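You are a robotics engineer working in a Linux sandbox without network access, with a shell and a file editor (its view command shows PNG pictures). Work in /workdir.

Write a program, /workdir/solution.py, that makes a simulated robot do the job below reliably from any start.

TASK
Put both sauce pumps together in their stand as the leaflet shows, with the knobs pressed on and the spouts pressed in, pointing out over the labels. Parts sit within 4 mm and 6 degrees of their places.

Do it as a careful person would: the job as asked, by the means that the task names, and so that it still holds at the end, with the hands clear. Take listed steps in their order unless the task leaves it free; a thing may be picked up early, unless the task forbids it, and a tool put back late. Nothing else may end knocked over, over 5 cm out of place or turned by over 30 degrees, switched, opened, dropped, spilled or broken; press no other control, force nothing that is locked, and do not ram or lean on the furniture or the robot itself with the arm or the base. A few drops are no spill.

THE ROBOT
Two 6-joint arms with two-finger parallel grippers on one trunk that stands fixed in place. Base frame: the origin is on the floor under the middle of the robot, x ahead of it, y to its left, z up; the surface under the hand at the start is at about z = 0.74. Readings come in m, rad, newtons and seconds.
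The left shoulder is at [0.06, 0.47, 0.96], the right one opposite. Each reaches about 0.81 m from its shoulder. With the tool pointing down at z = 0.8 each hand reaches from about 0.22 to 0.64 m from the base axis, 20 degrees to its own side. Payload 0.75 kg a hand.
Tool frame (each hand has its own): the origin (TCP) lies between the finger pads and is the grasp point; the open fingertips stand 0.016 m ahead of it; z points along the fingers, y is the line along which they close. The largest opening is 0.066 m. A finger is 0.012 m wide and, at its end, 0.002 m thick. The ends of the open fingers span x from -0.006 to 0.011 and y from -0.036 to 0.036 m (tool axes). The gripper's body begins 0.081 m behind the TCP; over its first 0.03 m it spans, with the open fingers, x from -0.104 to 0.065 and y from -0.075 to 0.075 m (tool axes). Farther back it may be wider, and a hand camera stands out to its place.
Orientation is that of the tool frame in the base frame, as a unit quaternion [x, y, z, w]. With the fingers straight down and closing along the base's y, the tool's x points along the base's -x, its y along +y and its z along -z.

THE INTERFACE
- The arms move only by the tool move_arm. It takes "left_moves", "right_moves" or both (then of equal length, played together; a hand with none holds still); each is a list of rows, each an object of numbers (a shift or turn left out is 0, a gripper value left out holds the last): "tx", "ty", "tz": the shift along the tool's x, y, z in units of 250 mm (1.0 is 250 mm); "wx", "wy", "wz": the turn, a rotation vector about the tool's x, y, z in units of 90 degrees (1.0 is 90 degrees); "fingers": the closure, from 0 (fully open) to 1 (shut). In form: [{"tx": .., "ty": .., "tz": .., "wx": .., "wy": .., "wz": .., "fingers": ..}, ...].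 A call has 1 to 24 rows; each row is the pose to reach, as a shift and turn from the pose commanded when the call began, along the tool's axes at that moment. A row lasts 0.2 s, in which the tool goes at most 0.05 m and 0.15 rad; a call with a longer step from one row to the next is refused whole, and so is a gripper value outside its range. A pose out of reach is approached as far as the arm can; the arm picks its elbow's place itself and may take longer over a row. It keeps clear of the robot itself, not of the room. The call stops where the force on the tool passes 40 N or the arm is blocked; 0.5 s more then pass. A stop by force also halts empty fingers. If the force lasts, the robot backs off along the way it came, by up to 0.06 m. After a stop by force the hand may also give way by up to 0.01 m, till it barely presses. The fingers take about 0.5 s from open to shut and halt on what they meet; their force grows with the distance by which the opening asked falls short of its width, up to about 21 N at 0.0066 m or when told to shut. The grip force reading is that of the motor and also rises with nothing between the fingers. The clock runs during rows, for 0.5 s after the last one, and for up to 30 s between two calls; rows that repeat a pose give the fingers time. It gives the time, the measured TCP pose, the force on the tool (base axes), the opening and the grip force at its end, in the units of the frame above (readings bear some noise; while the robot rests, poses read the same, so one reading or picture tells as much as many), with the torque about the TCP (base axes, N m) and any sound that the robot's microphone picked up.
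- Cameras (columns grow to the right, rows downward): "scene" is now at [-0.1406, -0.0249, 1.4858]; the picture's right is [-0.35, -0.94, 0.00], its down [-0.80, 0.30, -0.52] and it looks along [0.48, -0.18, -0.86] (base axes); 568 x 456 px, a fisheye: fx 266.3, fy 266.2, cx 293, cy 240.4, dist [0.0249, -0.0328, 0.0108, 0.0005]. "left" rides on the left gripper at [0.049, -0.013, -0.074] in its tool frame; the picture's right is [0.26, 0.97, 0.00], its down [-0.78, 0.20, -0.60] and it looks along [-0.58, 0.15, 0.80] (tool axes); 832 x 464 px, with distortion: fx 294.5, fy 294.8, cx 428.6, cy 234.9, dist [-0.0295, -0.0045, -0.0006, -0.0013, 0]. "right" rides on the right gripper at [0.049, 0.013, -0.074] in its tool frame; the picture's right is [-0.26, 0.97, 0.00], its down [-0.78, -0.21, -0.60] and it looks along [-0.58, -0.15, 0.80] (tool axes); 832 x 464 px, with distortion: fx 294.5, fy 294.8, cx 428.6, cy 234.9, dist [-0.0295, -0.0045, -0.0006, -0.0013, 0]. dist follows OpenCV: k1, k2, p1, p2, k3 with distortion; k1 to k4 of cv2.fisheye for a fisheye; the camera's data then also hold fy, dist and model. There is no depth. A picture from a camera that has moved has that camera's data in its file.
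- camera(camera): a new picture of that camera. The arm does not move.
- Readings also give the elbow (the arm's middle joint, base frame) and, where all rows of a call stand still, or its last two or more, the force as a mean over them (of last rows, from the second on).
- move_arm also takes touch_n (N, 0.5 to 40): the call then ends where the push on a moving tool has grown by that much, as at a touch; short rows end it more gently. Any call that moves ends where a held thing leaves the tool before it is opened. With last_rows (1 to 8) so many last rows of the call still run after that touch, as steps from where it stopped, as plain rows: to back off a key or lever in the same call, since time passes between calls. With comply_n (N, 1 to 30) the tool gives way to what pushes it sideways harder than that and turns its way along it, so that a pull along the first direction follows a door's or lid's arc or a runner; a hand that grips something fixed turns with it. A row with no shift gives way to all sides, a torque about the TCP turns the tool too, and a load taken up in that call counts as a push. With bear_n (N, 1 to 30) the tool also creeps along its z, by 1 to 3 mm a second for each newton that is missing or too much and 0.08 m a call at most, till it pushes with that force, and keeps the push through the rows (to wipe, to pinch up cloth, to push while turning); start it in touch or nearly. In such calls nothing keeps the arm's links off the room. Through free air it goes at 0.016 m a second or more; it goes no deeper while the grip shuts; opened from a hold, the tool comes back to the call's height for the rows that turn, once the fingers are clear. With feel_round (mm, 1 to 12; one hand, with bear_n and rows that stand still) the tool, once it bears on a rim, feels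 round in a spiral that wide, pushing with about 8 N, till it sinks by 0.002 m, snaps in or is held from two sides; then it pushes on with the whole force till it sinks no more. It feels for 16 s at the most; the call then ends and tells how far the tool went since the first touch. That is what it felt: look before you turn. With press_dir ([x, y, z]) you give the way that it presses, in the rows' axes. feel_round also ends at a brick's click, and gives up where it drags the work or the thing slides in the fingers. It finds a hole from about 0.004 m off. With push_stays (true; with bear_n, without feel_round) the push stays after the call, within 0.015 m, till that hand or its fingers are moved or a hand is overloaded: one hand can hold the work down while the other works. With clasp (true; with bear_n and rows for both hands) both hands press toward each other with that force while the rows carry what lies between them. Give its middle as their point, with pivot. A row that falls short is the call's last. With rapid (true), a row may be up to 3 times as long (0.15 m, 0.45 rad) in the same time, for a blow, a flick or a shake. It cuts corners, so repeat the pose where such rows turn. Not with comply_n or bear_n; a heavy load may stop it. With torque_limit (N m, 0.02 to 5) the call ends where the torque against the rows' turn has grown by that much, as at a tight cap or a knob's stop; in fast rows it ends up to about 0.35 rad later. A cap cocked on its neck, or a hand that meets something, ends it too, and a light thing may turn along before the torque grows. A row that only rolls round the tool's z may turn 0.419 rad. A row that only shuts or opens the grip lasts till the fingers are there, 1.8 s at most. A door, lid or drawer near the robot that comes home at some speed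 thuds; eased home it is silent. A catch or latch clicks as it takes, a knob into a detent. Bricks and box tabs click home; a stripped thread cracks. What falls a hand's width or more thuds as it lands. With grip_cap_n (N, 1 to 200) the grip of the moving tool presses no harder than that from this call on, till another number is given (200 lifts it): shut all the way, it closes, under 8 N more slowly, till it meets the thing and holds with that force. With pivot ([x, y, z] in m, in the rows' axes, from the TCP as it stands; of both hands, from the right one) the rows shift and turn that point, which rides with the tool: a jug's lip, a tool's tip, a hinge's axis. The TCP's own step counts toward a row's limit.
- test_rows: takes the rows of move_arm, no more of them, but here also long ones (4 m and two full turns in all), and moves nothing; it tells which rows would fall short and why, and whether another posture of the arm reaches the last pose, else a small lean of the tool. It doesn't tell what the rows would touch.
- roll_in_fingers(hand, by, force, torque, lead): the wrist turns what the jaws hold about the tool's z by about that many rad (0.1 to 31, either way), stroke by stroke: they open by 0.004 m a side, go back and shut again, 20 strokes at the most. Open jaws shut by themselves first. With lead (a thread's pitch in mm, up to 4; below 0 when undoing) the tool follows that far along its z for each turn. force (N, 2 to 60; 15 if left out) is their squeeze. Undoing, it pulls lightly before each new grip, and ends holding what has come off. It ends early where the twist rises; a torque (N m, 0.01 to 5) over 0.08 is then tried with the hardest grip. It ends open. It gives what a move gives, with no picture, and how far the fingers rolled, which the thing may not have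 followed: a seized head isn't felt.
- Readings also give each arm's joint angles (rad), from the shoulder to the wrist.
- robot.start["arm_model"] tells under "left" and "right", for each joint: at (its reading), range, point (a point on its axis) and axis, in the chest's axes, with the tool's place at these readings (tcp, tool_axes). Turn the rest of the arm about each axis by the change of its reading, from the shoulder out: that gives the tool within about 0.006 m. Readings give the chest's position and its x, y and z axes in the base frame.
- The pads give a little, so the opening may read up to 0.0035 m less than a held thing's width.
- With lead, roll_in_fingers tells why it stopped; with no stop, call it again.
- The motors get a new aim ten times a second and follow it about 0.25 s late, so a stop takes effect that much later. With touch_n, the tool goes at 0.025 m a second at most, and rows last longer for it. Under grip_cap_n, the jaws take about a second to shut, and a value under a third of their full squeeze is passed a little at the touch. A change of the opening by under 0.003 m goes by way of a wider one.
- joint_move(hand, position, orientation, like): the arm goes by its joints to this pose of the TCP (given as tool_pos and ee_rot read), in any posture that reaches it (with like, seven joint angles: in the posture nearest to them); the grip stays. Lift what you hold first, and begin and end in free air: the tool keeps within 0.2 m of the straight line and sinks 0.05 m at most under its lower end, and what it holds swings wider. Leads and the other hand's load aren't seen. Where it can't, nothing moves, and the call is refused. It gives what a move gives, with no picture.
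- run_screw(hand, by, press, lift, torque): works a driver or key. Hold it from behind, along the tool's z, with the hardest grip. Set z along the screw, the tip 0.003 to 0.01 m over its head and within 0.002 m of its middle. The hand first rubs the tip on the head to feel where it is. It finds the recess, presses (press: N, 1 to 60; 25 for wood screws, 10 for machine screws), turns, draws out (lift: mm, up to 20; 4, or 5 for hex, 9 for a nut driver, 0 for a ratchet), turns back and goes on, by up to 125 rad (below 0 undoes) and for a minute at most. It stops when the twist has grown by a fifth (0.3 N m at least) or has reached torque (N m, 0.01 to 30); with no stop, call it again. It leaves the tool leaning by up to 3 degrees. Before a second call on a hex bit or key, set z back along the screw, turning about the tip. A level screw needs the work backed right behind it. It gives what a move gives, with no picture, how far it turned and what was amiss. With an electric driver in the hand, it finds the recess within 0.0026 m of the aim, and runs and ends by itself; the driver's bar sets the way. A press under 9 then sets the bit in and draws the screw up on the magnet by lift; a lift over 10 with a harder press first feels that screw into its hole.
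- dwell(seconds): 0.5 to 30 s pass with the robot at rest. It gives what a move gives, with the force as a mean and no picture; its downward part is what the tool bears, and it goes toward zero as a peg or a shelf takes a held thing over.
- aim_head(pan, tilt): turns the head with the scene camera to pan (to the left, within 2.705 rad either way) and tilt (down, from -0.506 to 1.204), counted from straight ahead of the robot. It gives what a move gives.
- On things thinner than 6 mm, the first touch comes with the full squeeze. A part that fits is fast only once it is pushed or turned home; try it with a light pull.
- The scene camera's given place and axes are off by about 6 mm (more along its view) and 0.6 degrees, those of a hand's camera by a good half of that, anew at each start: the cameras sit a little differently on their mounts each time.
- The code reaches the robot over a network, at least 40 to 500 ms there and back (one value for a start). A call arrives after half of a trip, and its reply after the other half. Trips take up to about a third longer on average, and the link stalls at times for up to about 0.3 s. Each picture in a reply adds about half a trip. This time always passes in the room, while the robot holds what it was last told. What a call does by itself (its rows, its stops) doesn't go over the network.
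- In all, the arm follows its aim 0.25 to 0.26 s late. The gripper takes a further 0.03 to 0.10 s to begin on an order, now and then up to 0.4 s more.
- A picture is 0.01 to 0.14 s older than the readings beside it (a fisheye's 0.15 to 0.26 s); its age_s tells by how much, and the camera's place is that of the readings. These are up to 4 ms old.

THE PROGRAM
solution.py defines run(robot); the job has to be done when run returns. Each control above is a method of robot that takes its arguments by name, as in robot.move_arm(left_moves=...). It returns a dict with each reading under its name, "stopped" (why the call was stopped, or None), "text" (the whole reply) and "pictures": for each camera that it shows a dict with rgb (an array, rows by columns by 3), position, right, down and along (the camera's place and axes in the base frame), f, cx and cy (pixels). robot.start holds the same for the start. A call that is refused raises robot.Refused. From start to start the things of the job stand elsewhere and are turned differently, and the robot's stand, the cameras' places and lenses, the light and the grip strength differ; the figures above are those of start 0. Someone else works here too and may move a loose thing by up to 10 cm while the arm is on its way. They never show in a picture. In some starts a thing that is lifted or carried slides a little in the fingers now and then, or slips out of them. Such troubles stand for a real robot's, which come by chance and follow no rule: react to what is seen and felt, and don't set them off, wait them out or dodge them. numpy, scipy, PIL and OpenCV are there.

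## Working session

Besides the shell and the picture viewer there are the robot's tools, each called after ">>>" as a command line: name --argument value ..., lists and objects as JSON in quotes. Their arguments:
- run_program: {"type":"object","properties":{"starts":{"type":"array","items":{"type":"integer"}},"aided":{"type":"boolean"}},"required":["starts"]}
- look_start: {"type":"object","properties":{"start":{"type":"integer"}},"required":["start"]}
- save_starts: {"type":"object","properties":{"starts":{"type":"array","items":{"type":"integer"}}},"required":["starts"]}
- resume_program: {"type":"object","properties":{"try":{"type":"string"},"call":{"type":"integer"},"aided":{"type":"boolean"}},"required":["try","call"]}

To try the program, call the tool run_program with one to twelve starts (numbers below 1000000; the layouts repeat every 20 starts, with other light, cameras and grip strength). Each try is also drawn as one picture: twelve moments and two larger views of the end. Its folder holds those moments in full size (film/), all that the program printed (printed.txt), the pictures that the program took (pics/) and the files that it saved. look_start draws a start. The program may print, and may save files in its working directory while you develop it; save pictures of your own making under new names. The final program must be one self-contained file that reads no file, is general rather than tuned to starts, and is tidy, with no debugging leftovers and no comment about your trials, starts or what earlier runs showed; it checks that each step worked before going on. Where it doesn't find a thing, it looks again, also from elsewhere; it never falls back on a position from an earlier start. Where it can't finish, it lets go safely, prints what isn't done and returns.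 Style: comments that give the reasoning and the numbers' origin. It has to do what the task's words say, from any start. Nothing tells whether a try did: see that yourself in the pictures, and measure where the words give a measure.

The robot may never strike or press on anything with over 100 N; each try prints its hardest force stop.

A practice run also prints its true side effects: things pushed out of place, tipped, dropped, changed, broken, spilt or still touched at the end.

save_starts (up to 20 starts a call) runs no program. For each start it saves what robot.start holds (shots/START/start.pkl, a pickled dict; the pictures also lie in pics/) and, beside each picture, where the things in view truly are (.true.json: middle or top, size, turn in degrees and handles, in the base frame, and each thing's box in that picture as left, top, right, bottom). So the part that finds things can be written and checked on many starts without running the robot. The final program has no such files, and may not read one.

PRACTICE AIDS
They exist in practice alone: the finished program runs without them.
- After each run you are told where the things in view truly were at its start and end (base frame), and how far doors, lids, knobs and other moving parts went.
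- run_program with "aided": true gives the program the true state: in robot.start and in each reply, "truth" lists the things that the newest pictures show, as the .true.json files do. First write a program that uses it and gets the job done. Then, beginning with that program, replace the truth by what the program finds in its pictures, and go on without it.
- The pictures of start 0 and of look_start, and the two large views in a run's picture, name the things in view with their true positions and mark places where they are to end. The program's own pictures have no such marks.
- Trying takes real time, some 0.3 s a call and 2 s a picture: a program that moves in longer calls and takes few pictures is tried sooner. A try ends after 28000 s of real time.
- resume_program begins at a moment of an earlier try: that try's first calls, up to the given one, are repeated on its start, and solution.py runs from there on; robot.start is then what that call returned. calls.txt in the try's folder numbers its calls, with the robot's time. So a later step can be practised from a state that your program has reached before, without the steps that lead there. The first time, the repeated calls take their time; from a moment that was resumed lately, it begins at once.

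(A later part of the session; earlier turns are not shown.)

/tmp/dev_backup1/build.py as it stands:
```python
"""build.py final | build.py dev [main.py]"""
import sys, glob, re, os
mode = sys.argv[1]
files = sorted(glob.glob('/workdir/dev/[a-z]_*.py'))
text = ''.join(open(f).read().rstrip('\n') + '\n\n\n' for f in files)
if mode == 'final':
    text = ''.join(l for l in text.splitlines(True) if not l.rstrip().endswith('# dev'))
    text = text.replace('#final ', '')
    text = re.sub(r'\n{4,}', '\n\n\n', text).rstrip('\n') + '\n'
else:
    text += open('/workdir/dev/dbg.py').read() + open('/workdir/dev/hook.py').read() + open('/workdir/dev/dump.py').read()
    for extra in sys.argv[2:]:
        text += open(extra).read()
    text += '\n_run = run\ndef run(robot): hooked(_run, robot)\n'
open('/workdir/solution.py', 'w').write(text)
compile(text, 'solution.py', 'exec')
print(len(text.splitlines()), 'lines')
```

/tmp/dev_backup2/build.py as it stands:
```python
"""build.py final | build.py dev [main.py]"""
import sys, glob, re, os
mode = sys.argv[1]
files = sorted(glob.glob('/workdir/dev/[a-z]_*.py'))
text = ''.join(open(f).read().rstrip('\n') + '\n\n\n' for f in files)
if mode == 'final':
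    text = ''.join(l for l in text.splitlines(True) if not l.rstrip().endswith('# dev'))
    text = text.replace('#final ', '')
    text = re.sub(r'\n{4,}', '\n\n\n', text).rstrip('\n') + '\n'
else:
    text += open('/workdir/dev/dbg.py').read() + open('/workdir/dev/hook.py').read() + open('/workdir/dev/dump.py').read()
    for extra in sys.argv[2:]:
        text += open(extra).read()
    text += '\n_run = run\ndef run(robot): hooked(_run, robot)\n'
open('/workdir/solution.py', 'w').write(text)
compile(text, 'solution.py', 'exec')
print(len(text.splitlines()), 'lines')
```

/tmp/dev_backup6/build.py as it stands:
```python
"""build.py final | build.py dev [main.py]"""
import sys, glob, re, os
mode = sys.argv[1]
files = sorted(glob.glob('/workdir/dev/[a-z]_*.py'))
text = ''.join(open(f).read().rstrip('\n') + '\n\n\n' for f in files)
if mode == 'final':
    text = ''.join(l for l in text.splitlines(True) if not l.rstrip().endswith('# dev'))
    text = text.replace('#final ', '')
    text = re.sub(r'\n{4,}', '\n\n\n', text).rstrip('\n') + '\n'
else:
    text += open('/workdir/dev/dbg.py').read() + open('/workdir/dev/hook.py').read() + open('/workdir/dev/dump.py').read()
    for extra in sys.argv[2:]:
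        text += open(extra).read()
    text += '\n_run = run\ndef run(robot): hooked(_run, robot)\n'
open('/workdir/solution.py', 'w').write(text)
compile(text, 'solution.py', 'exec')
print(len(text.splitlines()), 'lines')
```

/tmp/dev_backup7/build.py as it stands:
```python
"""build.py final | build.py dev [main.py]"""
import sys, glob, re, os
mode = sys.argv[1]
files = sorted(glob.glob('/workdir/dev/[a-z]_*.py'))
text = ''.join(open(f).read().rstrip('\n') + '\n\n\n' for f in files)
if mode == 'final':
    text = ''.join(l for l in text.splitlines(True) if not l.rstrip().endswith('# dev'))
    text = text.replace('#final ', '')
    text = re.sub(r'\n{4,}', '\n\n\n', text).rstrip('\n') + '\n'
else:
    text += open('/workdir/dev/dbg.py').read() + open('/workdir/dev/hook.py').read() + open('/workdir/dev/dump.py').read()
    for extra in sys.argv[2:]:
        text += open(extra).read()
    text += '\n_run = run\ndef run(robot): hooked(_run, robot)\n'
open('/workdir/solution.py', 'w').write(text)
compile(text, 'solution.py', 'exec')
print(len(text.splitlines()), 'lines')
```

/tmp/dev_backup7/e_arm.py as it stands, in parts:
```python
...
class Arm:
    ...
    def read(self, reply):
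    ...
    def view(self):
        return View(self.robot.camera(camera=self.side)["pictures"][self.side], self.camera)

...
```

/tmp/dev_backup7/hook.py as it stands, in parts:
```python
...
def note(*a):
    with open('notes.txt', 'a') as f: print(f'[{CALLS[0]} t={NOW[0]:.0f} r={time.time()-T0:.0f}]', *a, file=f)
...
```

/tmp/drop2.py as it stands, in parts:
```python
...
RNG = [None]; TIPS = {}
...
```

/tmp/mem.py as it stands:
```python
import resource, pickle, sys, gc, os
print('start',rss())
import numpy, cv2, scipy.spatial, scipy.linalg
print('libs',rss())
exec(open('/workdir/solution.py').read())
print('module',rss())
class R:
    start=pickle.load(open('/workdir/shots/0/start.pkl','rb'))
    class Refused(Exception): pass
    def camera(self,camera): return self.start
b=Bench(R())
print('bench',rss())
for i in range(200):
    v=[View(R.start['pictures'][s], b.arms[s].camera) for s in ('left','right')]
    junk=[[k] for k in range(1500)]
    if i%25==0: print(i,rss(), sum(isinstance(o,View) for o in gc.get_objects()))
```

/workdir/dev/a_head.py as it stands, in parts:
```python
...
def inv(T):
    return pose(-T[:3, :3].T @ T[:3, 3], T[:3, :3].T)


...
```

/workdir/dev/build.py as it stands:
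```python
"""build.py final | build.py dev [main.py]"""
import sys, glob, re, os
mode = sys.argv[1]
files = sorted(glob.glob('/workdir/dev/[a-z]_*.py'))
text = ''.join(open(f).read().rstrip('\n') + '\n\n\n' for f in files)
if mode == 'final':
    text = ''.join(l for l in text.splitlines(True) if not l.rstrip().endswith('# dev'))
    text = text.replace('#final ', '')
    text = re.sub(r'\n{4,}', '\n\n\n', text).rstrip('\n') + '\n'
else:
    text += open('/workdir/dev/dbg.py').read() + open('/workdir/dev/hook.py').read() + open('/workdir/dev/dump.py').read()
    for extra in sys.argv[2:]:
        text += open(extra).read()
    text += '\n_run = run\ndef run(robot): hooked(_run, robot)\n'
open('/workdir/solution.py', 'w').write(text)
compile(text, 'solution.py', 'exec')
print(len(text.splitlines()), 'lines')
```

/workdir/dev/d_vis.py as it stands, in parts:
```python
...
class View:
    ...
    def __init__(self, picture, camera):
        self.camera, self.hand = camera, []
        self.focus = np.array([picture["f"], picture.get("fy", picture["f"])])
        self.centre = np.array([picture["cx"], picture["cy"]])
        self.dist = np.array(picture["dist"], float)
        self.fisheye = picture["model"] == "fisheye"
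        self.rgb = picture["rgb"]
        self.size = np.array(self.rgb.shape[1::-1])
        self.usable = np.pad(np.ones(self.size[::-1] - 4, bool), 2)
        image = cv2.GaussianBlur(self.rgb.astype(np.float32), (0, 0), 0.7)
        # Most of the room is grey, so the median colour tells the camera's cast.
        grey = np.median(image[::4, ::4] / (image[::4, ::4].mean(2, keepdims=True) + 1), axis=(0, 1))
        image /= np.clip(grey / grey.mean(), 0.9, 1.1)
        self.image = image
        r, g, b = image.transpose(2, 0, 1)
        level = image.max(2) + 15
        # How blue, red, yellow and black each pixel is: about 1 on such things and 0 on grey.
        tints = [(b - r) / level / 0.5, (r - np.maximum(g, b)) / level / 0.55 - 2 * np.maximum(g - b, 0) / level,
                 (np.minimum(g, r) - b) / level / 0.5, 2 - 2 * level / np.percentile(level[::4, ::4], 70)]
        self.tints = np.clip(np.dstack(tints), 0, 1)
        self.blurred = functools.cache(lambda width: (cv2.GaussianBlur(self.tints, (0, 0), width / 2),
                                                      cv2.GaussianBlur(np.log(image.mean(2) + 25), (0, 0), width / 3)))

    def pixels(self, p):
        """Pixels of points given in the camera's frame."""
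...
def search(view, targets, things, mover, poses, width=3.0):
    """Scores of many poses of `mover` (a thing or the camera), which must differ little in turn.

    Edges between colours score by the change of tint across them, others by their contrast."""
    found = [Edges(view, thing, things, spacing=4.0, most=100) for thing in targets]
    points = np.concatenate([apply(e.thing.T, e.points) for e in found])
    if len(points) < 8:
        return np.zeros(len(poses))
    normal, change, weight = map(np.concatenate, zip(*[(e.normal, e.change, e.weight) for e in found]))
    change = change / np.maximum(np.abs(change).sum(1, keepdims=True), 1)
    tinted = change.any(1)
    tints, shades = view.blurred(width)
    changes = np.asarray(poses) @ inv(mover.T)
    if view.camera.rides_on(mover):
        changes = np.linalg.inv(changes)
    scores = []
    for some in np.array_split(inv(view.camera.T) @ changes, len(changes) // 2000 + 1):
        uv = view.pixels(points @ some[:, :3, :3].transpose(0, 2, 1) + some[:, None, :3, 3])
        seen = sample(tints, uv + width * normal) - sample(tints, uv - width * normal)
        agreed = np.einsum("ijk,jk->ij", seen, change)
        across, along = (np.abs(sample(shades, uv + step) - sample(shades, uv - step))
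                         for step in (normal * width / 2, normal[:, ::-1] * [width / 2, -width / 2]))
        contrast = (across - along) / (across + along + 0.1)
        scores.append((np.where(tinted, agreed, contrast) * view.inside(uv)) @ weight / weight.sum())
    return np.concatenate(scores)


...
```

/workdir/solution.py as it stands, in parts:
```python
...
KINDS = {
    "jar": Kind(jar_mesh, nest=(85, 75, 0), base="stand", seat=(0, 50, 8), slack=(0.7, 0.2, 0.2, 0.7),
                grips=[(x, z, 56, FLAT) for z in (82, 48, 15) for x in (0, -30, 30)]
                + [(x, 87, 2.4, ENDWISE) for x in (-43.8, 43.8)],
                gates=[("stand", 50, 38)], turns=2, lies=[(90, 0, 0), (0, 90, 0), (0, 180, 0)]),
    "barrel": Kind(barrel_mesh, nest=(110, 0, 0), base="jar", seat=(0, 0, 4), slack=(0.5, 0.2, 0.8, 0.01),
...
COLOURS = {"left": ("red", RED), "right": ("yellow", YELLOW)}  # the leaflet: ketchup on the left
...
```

```bash
cd /workdir; python - <<'E'
def sub(f,a,b):
    s=open(f).read(); assert s.count(a)==1,(f,a,s.count(a))
    open(f,'w').write(s.replace(a,b))
f='dev/d_vis.py'
sub(f,'''        self.blurred = functools.cache(lambda width: (cv2.GaussianBlur(self.tints, (0, 0), width / 2),
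                                                      cv2.GaussianBlur(np.log(image.mean(2) + 25), (0, 0), width / 3)))
''','''        self.blurs = {}

    def blurred(self, width):
        """The tints and the shades, smoothed for a search in steps of about `width` pixels."""
        if width not in self.blurs:
            self.blurs[width] = (cv2.GaussianBlur(self.tints, (0, 0), width / 2),
                                 cv2.GaussianBlur(np.log(self.image.mean(2) + 25), (0, 0), width / 3))
        return self.blurs[width]
''')
sub(f,'''    for some in np.array_split(inv(view.camera.T) @ changes, len(changes) // 2000 + 1):
''','''    # In batches of 100 000 points, the arrays stay at a few megabytes.
    for some in np.array_split(inv(view.camera.T) @ changes, len(changes) * len(points) // 100_000 + 1):
''')
E
grep -n "functools" dev/[a-z]_*.py; python dev/build.py final; export OMP_NUM_THREADS=1; python /tmp/mem.py; ls runs/024_start45 runs/028_start48 | grep -v "^o0" | head -40; cat dev/dump.py
```

```text
dev/a_head.py:21:import functools
dev/g_plan.py:182:        cost = remembered(functools.partial(awkwardness, arm))
dev/g_plan.py:183:        before, after = (remembered(functools.partial(tightness, Room(bench, arm, [], without)))
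dev/g_plan.py:194:                    options.append((first + extra + last, functools.partial(after, end, width + PARTING),
dev/g_plan.py:240:    return [(cost, functools.partial(both, surcharge, plan.goal), plan) for cost, surcharge, plan in options]
2081 lines
start (12, 12)
libs (77, 77)
module (87, 88)
bench (94, 98)
0 (132, 132) 2
25 (156, 163) 2
50 (158, 163) 2
75 (161, 163) 2
100 (157, 164) 2
125 (159, 164) 2
150 (162, 164) 2
175 (156, 164) 2
runs/024_start45:
calls.txt
film.png
log.pkl
look0016.pkl
look0018.pkl
look0038.pkl
look0041.pkl
look0043.pkl
look0057.pkl
look0059.pkl
look0062.pkl
look0064.pkl
look0070.pkl
look0073.pkl
look0082.pkl
look0089.pkl
look0092.pkl
look0094.pkl
look0100.pkl
look0103.pkl
look0112.pkl
look0119.pkl
look0122.pkl
look0124.pkl
look0130.pkl
look0133.pkl
look0139.pkl
look0144.pkl
look0152.pkl
look0159.pkl
look0162.pkl
look0164.pkl
look0170.pkl
look0173.pkl
look0179.pkl
look0184.pkl
look0192.pkl
look0198.pkl
look0201.pkl

def dump_look(bench, views, path, before=None):
    things = bench.things() + [a.camera for a in bench.arms.values()]
    things += [t.parent for t in things if t.parent is not None and t.parent not in things]
    rec = [(t.name, None if t.parent is None else things.index(t.parent), t.local.copy(), (before or {}).get(t)) for t in things]
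    vs = [(things.index(v.camera), dict(rgb=v.rgb, f=v.focus[0], fy=v.focus[1], cx=v.centre[0], cy=v.centre[1], dist=v.dist, model='fisheye' if v.fisheye else 'radial')) for v in views if v.camera in things]
    pickle.dump((rec, vs), open(path, 'wb'))


def dump_views(bench, views, point):
    rec = {t.name: (t.parent and t.parent.name, t.local.copy(), t.T, t.lost) for t in (*bench.trays.values(), bench.stand, *bench.parts.values())}
    vs = [(dict(rgb=v.rgb, f=v.focus[0], fy=v.focus[1], cx=v.centre[0], cy=v.centre[1], dist=v.dist, model='radial'), v.camera.parent.T, v.camera.local, [h.local for h in v.hand]) for v in views]
    pickle.dump((rec, vs, point, TRUTH[:]), open(f'views{CALLS[0]:04d}.pkl', 'wb'))
```

```bash
cd /workdir; cat dev/g_plan.py
```

```text
# ---------------------------------------------------------------------------
# Planning: grasps and ways that are within reach and clear of everything.
# ---------------------------------------------------------------------------

PAD = np.array([4, 0, 9]) * MM  # the middle of the patch near the fingertips that grips
CORNERS = np.array([[-1, 0, 16], [9, 0, 16]]) * MM  # of the fingertips
APPROACH, PARTING = 14 * MM, 8 * MM  # how much wider than a part the fingers open to take it and to let it go
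HOVER = 3.5 * MM  # the fingertips may come this much closer to the table than to anything else

# hold: the tool's pose in the frame of the thing that it takes; width: that thing's between the pads.
Plan = namedtuple("Plan", "arm hold width goal")


def grasp_pose(point, way, lean):
    """The tool's pose with its pads at a point, leaning by an angle and then turned some way."""
    axes = way @ tool_axes(0, lean)
    return pose(point - axes @ PAD, axes)


def backed(T, distance):
    """A pose on the line of approach, which runs between the fingers' line and the vertical."""
    return shifted(T, unit(UP - T[:3, 2]) * distance)


def span(A, B):
    """About how far the farthest part of a hand goes between two poses."""
    return norm(twist_between(A, B) * [1, 1, 1, 0.15, 0.15, 0.15])


def resting(part, point, attitudes, step):
    """A part's poses with its middle over a point that it rests on, in each attitude every `step` degrees."""
    poses = []
    for axes in attitudes:
        low = (part.mesh.corners @ axes[2]).min()
        for yaw in np.arange(0, 360, step) * DEG:
            turned = turn(UP * yaw) @ axes
            poses.append(pose([*(point - turned @ part.mesh.middle)[:2], point[2] - low], turned))
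    return poses


def outline(arm, T, opening, load=None):
    """Points on a hand at the pose T and on what it carries, and the margin that each needs."""
    # The coarse parts of the hand get a margin for their points' spacing and their rough shapes.
    pieces = [(apply(T, arm.tool.mesh.cloud), 9 * MM)]
    for tip, stub, sign in zip(arm.tips, arm.stubs, (1, -1)):
        finger = T @ pose((0, sign * opening / 2, 0))
        pieces += [(apply(finger, tip.mesh.cloud), 0), (apply(finger, stub.mesh.cloud), 3 * MM)]
    if load is not None:
        pieces.append((apply(T @ inv(arm.tool.T) @ load.T, load.mesh.cloud[::len(load.mesh.cloud) // 700 + 1]), 1 * MM))
    return np.concatenate([p for p, _ in pieces]), np.concatenate([np.full(len(p), m) for p, m in pieces])


class Room:
    """All that one hand has to keep clear of, as points.

    The other hand counts where it is, or else at the poses given for it."""

    def __init__(self, bench, arm, other_poses=None, without=None):
        self.arm, other = arm, arm.partner
        points = [apply(t.T, t.mesh.cloud) for t in bench.fixtures() if not t.rides_on(arm.tool) and t is not without]
        points += [outline(other, T, other.gap)[0] for T in ([other.tool.T] if other_poses is None else other_poses)]
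        self.tree = cKDTree(np.concatenate(points), balanced_tree=False, compact_nodes=False)
        # The leaflet, 0.43 m wide, stands in the middle, just behind the trays.
        x, y, _ = np.transpose([tray.at for tray in bench.trays.values()])
        self.back, self.middle = x.max() + 0.19, y.mean()

    def clearance(self, T, opening, load=None, most=0.016):
        """Least distance from the hand at T, and from what it carries, up to `most`."""
        points, margins = outline(self.arm, T, opening, load)
        gaps = np.minimum(self.tree.query(points, distance_upper_bound=most + 9 * MM)[0], points[:, 2] - TABLE)
        gaps = np.minimum(gaps, np.where(np.abs(points[:, 1] - self.middle) < 0.25, self.back - points[:, 0], 1))
        # The robot keeps its hands off the platform that carries its arms; test_rows tells these bounds.
        gaps = np.minimum(gaps, np.maximum(points[:, 0] - 0.175, points[:, 2] - 0.835))
        return min((gaps - margins).min(), most)

    def route(self, goal, margin):
        """The lowest way to the goal, up, across and down, that keeps a margin but for its ends."""
        arm, start = self.arm, self.arm.tool.T
        ends = [(T[:3, 3], self.clearance(T, arm.gap, arm.held) - 1.5 * MM) for T in (start, goal)]
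        if ends[1][1] < 0:
            return None

        def clear(T):
            need = min(margin, *[gap + 0.1 * norm(T[:3, 3] - at) for at, gap in ends])
            return arm.ease(T) > -0.15 and self.clearance(T, arm.gap, arm.held) > need

        def raised(T, height, outward):
            return arm.within_reach(shifted(T, [0, outward * arm.outward, height - T[2, 3]]))

        top = max(start[2, 3], goal[2, 3])
        heights = np.arange(top, max(top, 1.0) + 0.08, 0.025)
        # To get round the other hand, the way may bend toward the arm's own side.
        arches = [[raised(T, height, outward) for T in (start, goal)] for outward in (0, 0.05) for height in heights]
        # Where the tool's shortest turn leads the wrist past its limits, the joints' halfway angles do not.
        detours = [[A, arm.modelled((arm.joints_for(A) + arm.joints_for(B)) / 2)[0], B] for A, B in arches]
        for vias in [[], *arches, *detours]:
            poses = [arm.between(A, B, share) for A, B in zip([start, *vias], [*vias, goal])
                     for share in np.linspace(0, 1, int(span(A, B) / 0.012) + 2)]
            if all(map(clear, poses[2::4] + poses[::4] + poses[1::2])):  # a few all along the way first
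                return [*vias, goal]
        return None


def best_of(options):
    """The least total cost among (cost, surcharge, choice) options, and that choice.

    `surcharge` is a function, as it is slow: it is called only for options that can still win."""
    least, best = np.inf, None
    for cost, surcharge, choice in sorted(options, key=lambda option: option[0]):
        if cost >= least:
            break
        total = cost + surcharge()
        if total < least:
            least, best = total, choice
    return least, best


def crowding(clearance, enough):
    """Cost of having less room than enough; infinite below the 2 mm that a hand may be off."""
    return 1.5 * max(0, 1 - clearance / enough) ** 2 if clearance > 2 * MM else np.inf


def strain(arm, poses):
    """Cost of nearing the arm's limits at any of the poses; infinite beyond them."""
    ease = min(map(arm.ease, poses))
    return np.inf if ease < 0 else max(0, 0.3 - ease)


def holds(part, grips):
    """The tool's poses in a part's frame for these grips, from above, each with the width between the pads."""
    if part.upright():
        # A part that has strayed up against something may have to be taken off the pads' middle.
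        sideways = (0, -3 * MM, 3 * MM) if part.parent is None else (0,)
        return [(grasp_pose(point, way, lean) @ pose((x, 0, 0)), width) for point, width, ways in grips
                for way in ways for lean in np.arange(0, 51, 5) * DEG for x in sideways]
    floor, found = apply(part.T, part.mesh.corners)[:, 2].min(), []
    for point, width, ways in grips:
        for T in (part.T @ grasp_pose(point, way, lean) for way in ways for lean in np.arange(-180, 180, 7.5) * DEG):
            if abs(T[2, 1]) < np.sin(35 * DEG) and tilt_of(T) > 110 * DEG:
                # The open fingertips stay 1.5 mm above what the part lies on; the pads have 5 mm to spare.
                lowest = apply(T, CORNERS)[:, 2].min() - abs(T[2, 1]) * (width + APPROACH) / 2
                upward = unit(UP - T[:3, 1] * T[2, 1])
                rise = max(0, floor + 1.5 * MM - lowest) / upward[2]
                if rise < 5 * MM:
                    found.append((inv(part.T) @ shifted(T, upward * rise), width))
    return found


def remembered(function):
    """Many plans lead to the same pose of the tool, which is then worked out only once."""
    known = {}

    def recall(T, *values):
        key = (T.round(5) + 0.0).tobytes(), values
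        if key not in known:
            known[key] = function(T, *values)
        return known[key]
    return recall


def awkwardness(arm, T, rise):
    """Cost of coming down to a pose. Upright and unrolled, the hand's camera has the best view."""
    lean = np.pi - tilt_of(T)
    if lean > 70 * DEG:  # the forearm would come down among the parts
        return np.inf
    return 2 * strain(arm, [T, shifted(T, UP * rise)]) + 0.5 * lean + 0.15 * abs(arm.inverse(T)[5])


def tightness(room, T, opening):
    """Cost of the lack of room on a hand's last 20 mm down to a pose."""
    return crowding(min(room.clearance(shifted(T, UP * h), min(opening, OPEN)) for h in (0, 0.02)), 5 * MM)


def moves(bench, part, grips, goals, rise, stages=()):
    """The options for taking a part by one of some grips to one of the (cost, pose) goals.

    The part has to pass the poses in `stages`, and to come down to its goal from `rise` above it."""
    holder, options = bench.holder(part), []
    spared = UP * HOVER * (not part.upright())
    choices = [(inv(part.T) @ holder.tool.T, holder.width)] if holder else holds(part, grips)
    for arm in [holder] if holder else bench.arms.values():
        cost = remembered(functools.partial(awkwardness, arm))
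        before, after = (remembered(functools.partial(tightness, Room(bench, arm, [], without)))
                         for without in (None, part))
        for hold, width in choices:
            T = part.T @ hold
            # Fingers that close askew roll the part, and one held far from its middle may swing.
            first = 0 if holder else cost(T, 0.05) + abs(T[2, 1]) + 5 * norm(apply(hold, PAD) - part.mesh.middle)
            if first < np.inf and not holder:
                first += max([before(shifted(T, spared), width + APPROACH)] + [after(S @ hold, width) for S in stages])
            for extra, goal in goals if first < np.inf else []:
                end = goal @ hold
                if (last := cost(end, rise)) < np.inf:
                    options.append((first + extra + last, functools.partial(after, end, width + PARTING),
                                    Plan(arm, hold, width, goal)))
    return options


def fitting_moves(bench, part):
    """The options for bringing a part to where it is let go in its seat, turned as far as it looks alike.

    A part that has fallen over is first stood up, if it can stand."""
    facts = part.facts
    if facts.stands and not (part.upright() or bench.holder(part)):
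        return []
    spins = [(0, spin) for spin in np.arange(0, 360, 360 / (facts.turns or 24))]
    # A spout that has lain is held from its side, so it may have to go in askew and be turned afterward.
    if part.kind == "spout" and part.parent is not part.tray:
        spins += [(0.3 + abs(spin) / 300, spin) for spin in (-90, -60, -30, 30, 60, 90)]
    goals = [(cost, part.base.T @ part.seat @ pose(UP * facts.drop, yaw=spin * DEG)) for cost, spin in spins]
    return moves(bench, part, facts.grips[:1], goals, part.gates[0].rise() + 0.03 - facts.drop)


def spare_spots(bench):
    """Places on the free strip of table, 65 mm in front of the trays."""
    return [apply(tray.T, [-0.23, y, -4 * MM]) for tray in bench.trays.values() for y in (0, -0.07, 0.07)]


def spare_moves(bench, part, attitudes, step):
    """The options for putting a part on the free strip, turned by any multiple of `step` degrees."""
    goals = [(0, T) for spot in spare_spots(bench) for T in resting(part, spot + UP * HOVER, attitudes, step)]
    return moves(bench, part, part.facts.grips, goals, 0.04) if goals else []


def looking_ahead(bench, part, options):
    """These options, each surcharged with the cost of the best move that could follow it."""
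    # That move is planned on a copy of the bench, with a copy of the part.
    later, twin = copy.copy(bench), copy.copy(part)
    later.parts, twin.parent = bench.parts | {(part.kind, part.side): twin}, None

    @remembered
    def sequel(goal):
        twin.local = shifted(goal, -UP * HOVER)
        standing = [] if twin.upright() else spare_moves(later, twin, part.facts.stands, 30)
        return min(best_of(fitting_moves(later, twin) + standing)[0], 4)  # no single move costs so much

    def both(surcharge, goal):
        return np.inf if surcharge() == np.inf else surcharge() + sequel(goal)

    return [(cost, functools.partial(both, surcharge, plan.goal), plan) for cost, surcharge, plan in options]


def plan_turning(bench, part):
    """Plan to put a part on the free strip, as near upright as can be, so that a hand can take it better."""
    for attitudes in [part.facts.stands, *([axes] for axes in part.facts.lies)]:
        # A round part on its end can be taken from any side; any other has to point a suitable way.
        if any(map(part.facts.points_somewhere, attitudes)):
            options = looking_ahead(bench, part, spare_moves(bench, part, attitudes, 30))
        else:
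            options = spare_moves(bench, part, attitudes, 15)
        if plan := best_of(options)[1]:
            return plan
    return None


def plan_pull(bench, goal):
    """Plan a pinch of the stand's wall between the wells, to draw it to a goal.

    The fingers may close up to 30 degrees askew; they then turn the stand square to themselves.
    Where that wall is hard to reach, the stand is first drawn 7 cm nearer by its front wall."""
    stand, options = bench.stand, []
    walls = [(5 * abs(x), [x, 0, 0.038], 0, 42 * MM, goal) for x in (-0.02, 0, 0.02)]
    walls += [(1.2, [-0.054, 0.035 * side, 0.04], -side * np.pi / 2, 16 * MM, shifted(stand.T, [-0.07, 0, 0]))
              for side in (-1, 1)]
    for arm in bench.idle():
        room = Room(bench, arm, other_poses=[])
        for extra, point, azimuth, width, end in walls:
            for skew, lean in grid((30 * DEG, 10 * DEG), (30 * DEG, 5 * DEG)) + [0, 30 * DEG]:
                hold = grasp_pose(np.array(point), turn(UP * (azimuth + skew)), lean)
                T = stand.T @ hold
                options.append((extra + lean + 3 * abs(skew) + 2 * strain(arm, [T, shifted(T, UP * 0.04)]),
                                lambda T=T, room=room, wide=width + 0.024: crowding(room.clearance(T, wide), 7 * MM),
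                                Plan(arm, hold, width, end)))
    plan = best_of(options)[1]
    if plan is None:
        raise Trouble("no hand can take hold of the stand")
    return plan


def plan_watch(bench, arm, point, slope, distance, other_poses=None):
    """The cost and the pose of a hand whose camera sees a point from a slope, clear of the other hand."""
    room, options = Room(bench, arm, other_poses), []
    toward = np.arctan2(*(point - arm.shoulder)[1::-1])
    for aside, lean, farther in grid((180 * DEG, 12 * DEG), (5 * DEG, 5 * DEG), (0.06, 0.015)):
        # The point lies best between the fingers, 22 degrees off their line.
        axes = tool_axes(toward + aside, 68 * DEG - slope + lean)
        camera = point + turn(UP * (toward + aside)) @ [-np.cos(slope), 0, np.sin(slope)] * (distance + farther)
        T = pose(camera - axes @ arm.camera.local[:3, 3], axes)
        options.append((5 * farther + 0.2 * abs(aside) + span(arm.tool.T, T) + strain(arm, [T]),
                        lambda T=T: crowding(room.clearance(T, OPEN, most=0.04) - 0.015, 0.025), T))
    return best_of(options)
```

```bash
cd /workdir; cat /tmp/drop2.py; cat /tmp/queue/*; cat /tmp/rs.sh
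```

```text
_travel = travel
RNG = [None]; TIPS = {}
def travel(bench, arm, goal):
    part = arm.held; rng = RNG[0]
    if part is not None and TIPS.get((part.kind, part.side)) is not None:
        tip = TIPS.pop((part.kind, part.side))
        for _ in range(40):
            a = rng.uniform(0, 6.28)
            if part.kind == 'jar' and tip > .2: a = yaw_of(part.T) + np.pi * rng.integers(2)
            T = nudged(arm.tool.T, np.r_[rng.normal(0, .004, 2), rng.uniform(0.0, .012), tip * np.cos(a), tip * np.sin(a), 0])
            if arm.ease(T) > 0 and Room(bench, arm).clearance(T, arm.gap, part) > 3 * MM:
                arm.move(T); break
        note('DROP', part.name, part.at * 1000, 'tilt', round(tilt_of(part.T) / DEG))
        arm.held = None; arm.fingers(arm.gap + 0.008); arm.aim([arm.q] * 3)
        arm.held = part; arm.fingers(0)
    _travel(bench, arm, goal)


def scenario():
    for f in sorted(os.listdir('/tmp/queue')):
        try: os.rename('/tmp/queue/' + f, '/tmp/queue_done/' + f); return eval(open('/tmp/queue_done/' + f).read())
        except OSError: pass


def run(robot):
    bench = Bench(robot); steps = SCEN or scenario(); note('SCENARIO', steps)
    RNG[0] = np.random.default_rng(int(robot.start['pictures']['scene']['rgb'].sum()) + SEED)
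    if not restore(bench): get_bearings(bench); bench.home = bench.stand.T; attempt(bench, pull_stand)
    save(bench); broken = set()
    for kind, side, tip in steps:
        side = {'l': 'left', 'r': 'right'}[side]; part = bench.parts[kind, side]; TIPS[kind, side] = tip
        if side in broken or part.done: continue
        try: persist(bench, assemble, part); print(kind, side, tip, 'ok')
        except Trouble as trouble:
            print(kind, side, tip, 'FAILED', trouble); note('FAILED', trouble)
            if bench.holder(part): put_aside(bench, bench.holder(part))
            if part.lost: del bench.parts[kind, side]
            if kind not in ('ball', 'spout', 'knob'): broken.add(side)
SCEN = None; SEED = 1
[(k,s,.05) for k in KINDS for s in 'lr']
[(k,s,.05) for k in KINDS for s in 'lr']
#!/bin/sh
# summary of the recoveries in runs: rs.sh pattern
for d in /workdir/runs/$1*; do echo ${d##*/}; grep -h "DROP\|TROUBLE\|turn over\|hunt [^s]\|hunt sp\|  all [a-z]\|swivel\|nudge" $d/notes.txt | grep -v "Trouble:" | sed 's/ t=[0-9]* r=[0-9]*//; s/ of the//g; s/ pump//g; s/ trials \[[^]]*\]//; s/is not where it was/missing/; s/  */ /g; s/\[ /[/g' | awk -v n=${2:-40} '{ if ($0 ~ /hunt/) {h=$0} else { if (h!="") print h; h=""; if ($2=="all") { $1=""; if ($0!=last) print $0; last=$0} else print } } END {if (h!="") print h}' | cut -c1-140 | head -${2:-40}; done
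```

```bash
cd /workdir; python - <<'E'
s=open('/tmp/drop2.py').read().split('def scenario')[0]
s+='''
_job = run
def run(robot):
    import resource
    rng = RNG[0] = np.random.default_rng(int(robot.start['pictures']['scene']['rgb'].sum()))
    keys = [(k, s) for k in KINDS for s in COLOURS]
    for i in rng.choice(len(keys), 3, replace=False): TIPS[keys[i]] = 0.03
    note('SCENARIO', TIPS); print(list(TIPS))
    _job(robot)
    print('peak MB', resource.getrusage(0).ru_maxrss // 1024)
'''
open('/tmp/drop3.py','w').write(s)
E
python dev/build.py final; cp solution.py /tmp/solution_final_v3.py; python dev/build.py dev /tmp/drop3.py
(nohup sh -c 'for i in $(seq 1 300); do echo $(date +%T) $(free -m | awk "/Mem/{print \$7}") $(ps -eo rss,comm | awk "/python/{printf \"%d \", \$1/1024}"); sleep 20; done' > /tmp/memlog.txt 2>&1 &)
```

```text
2081 lines
2274 lines
```

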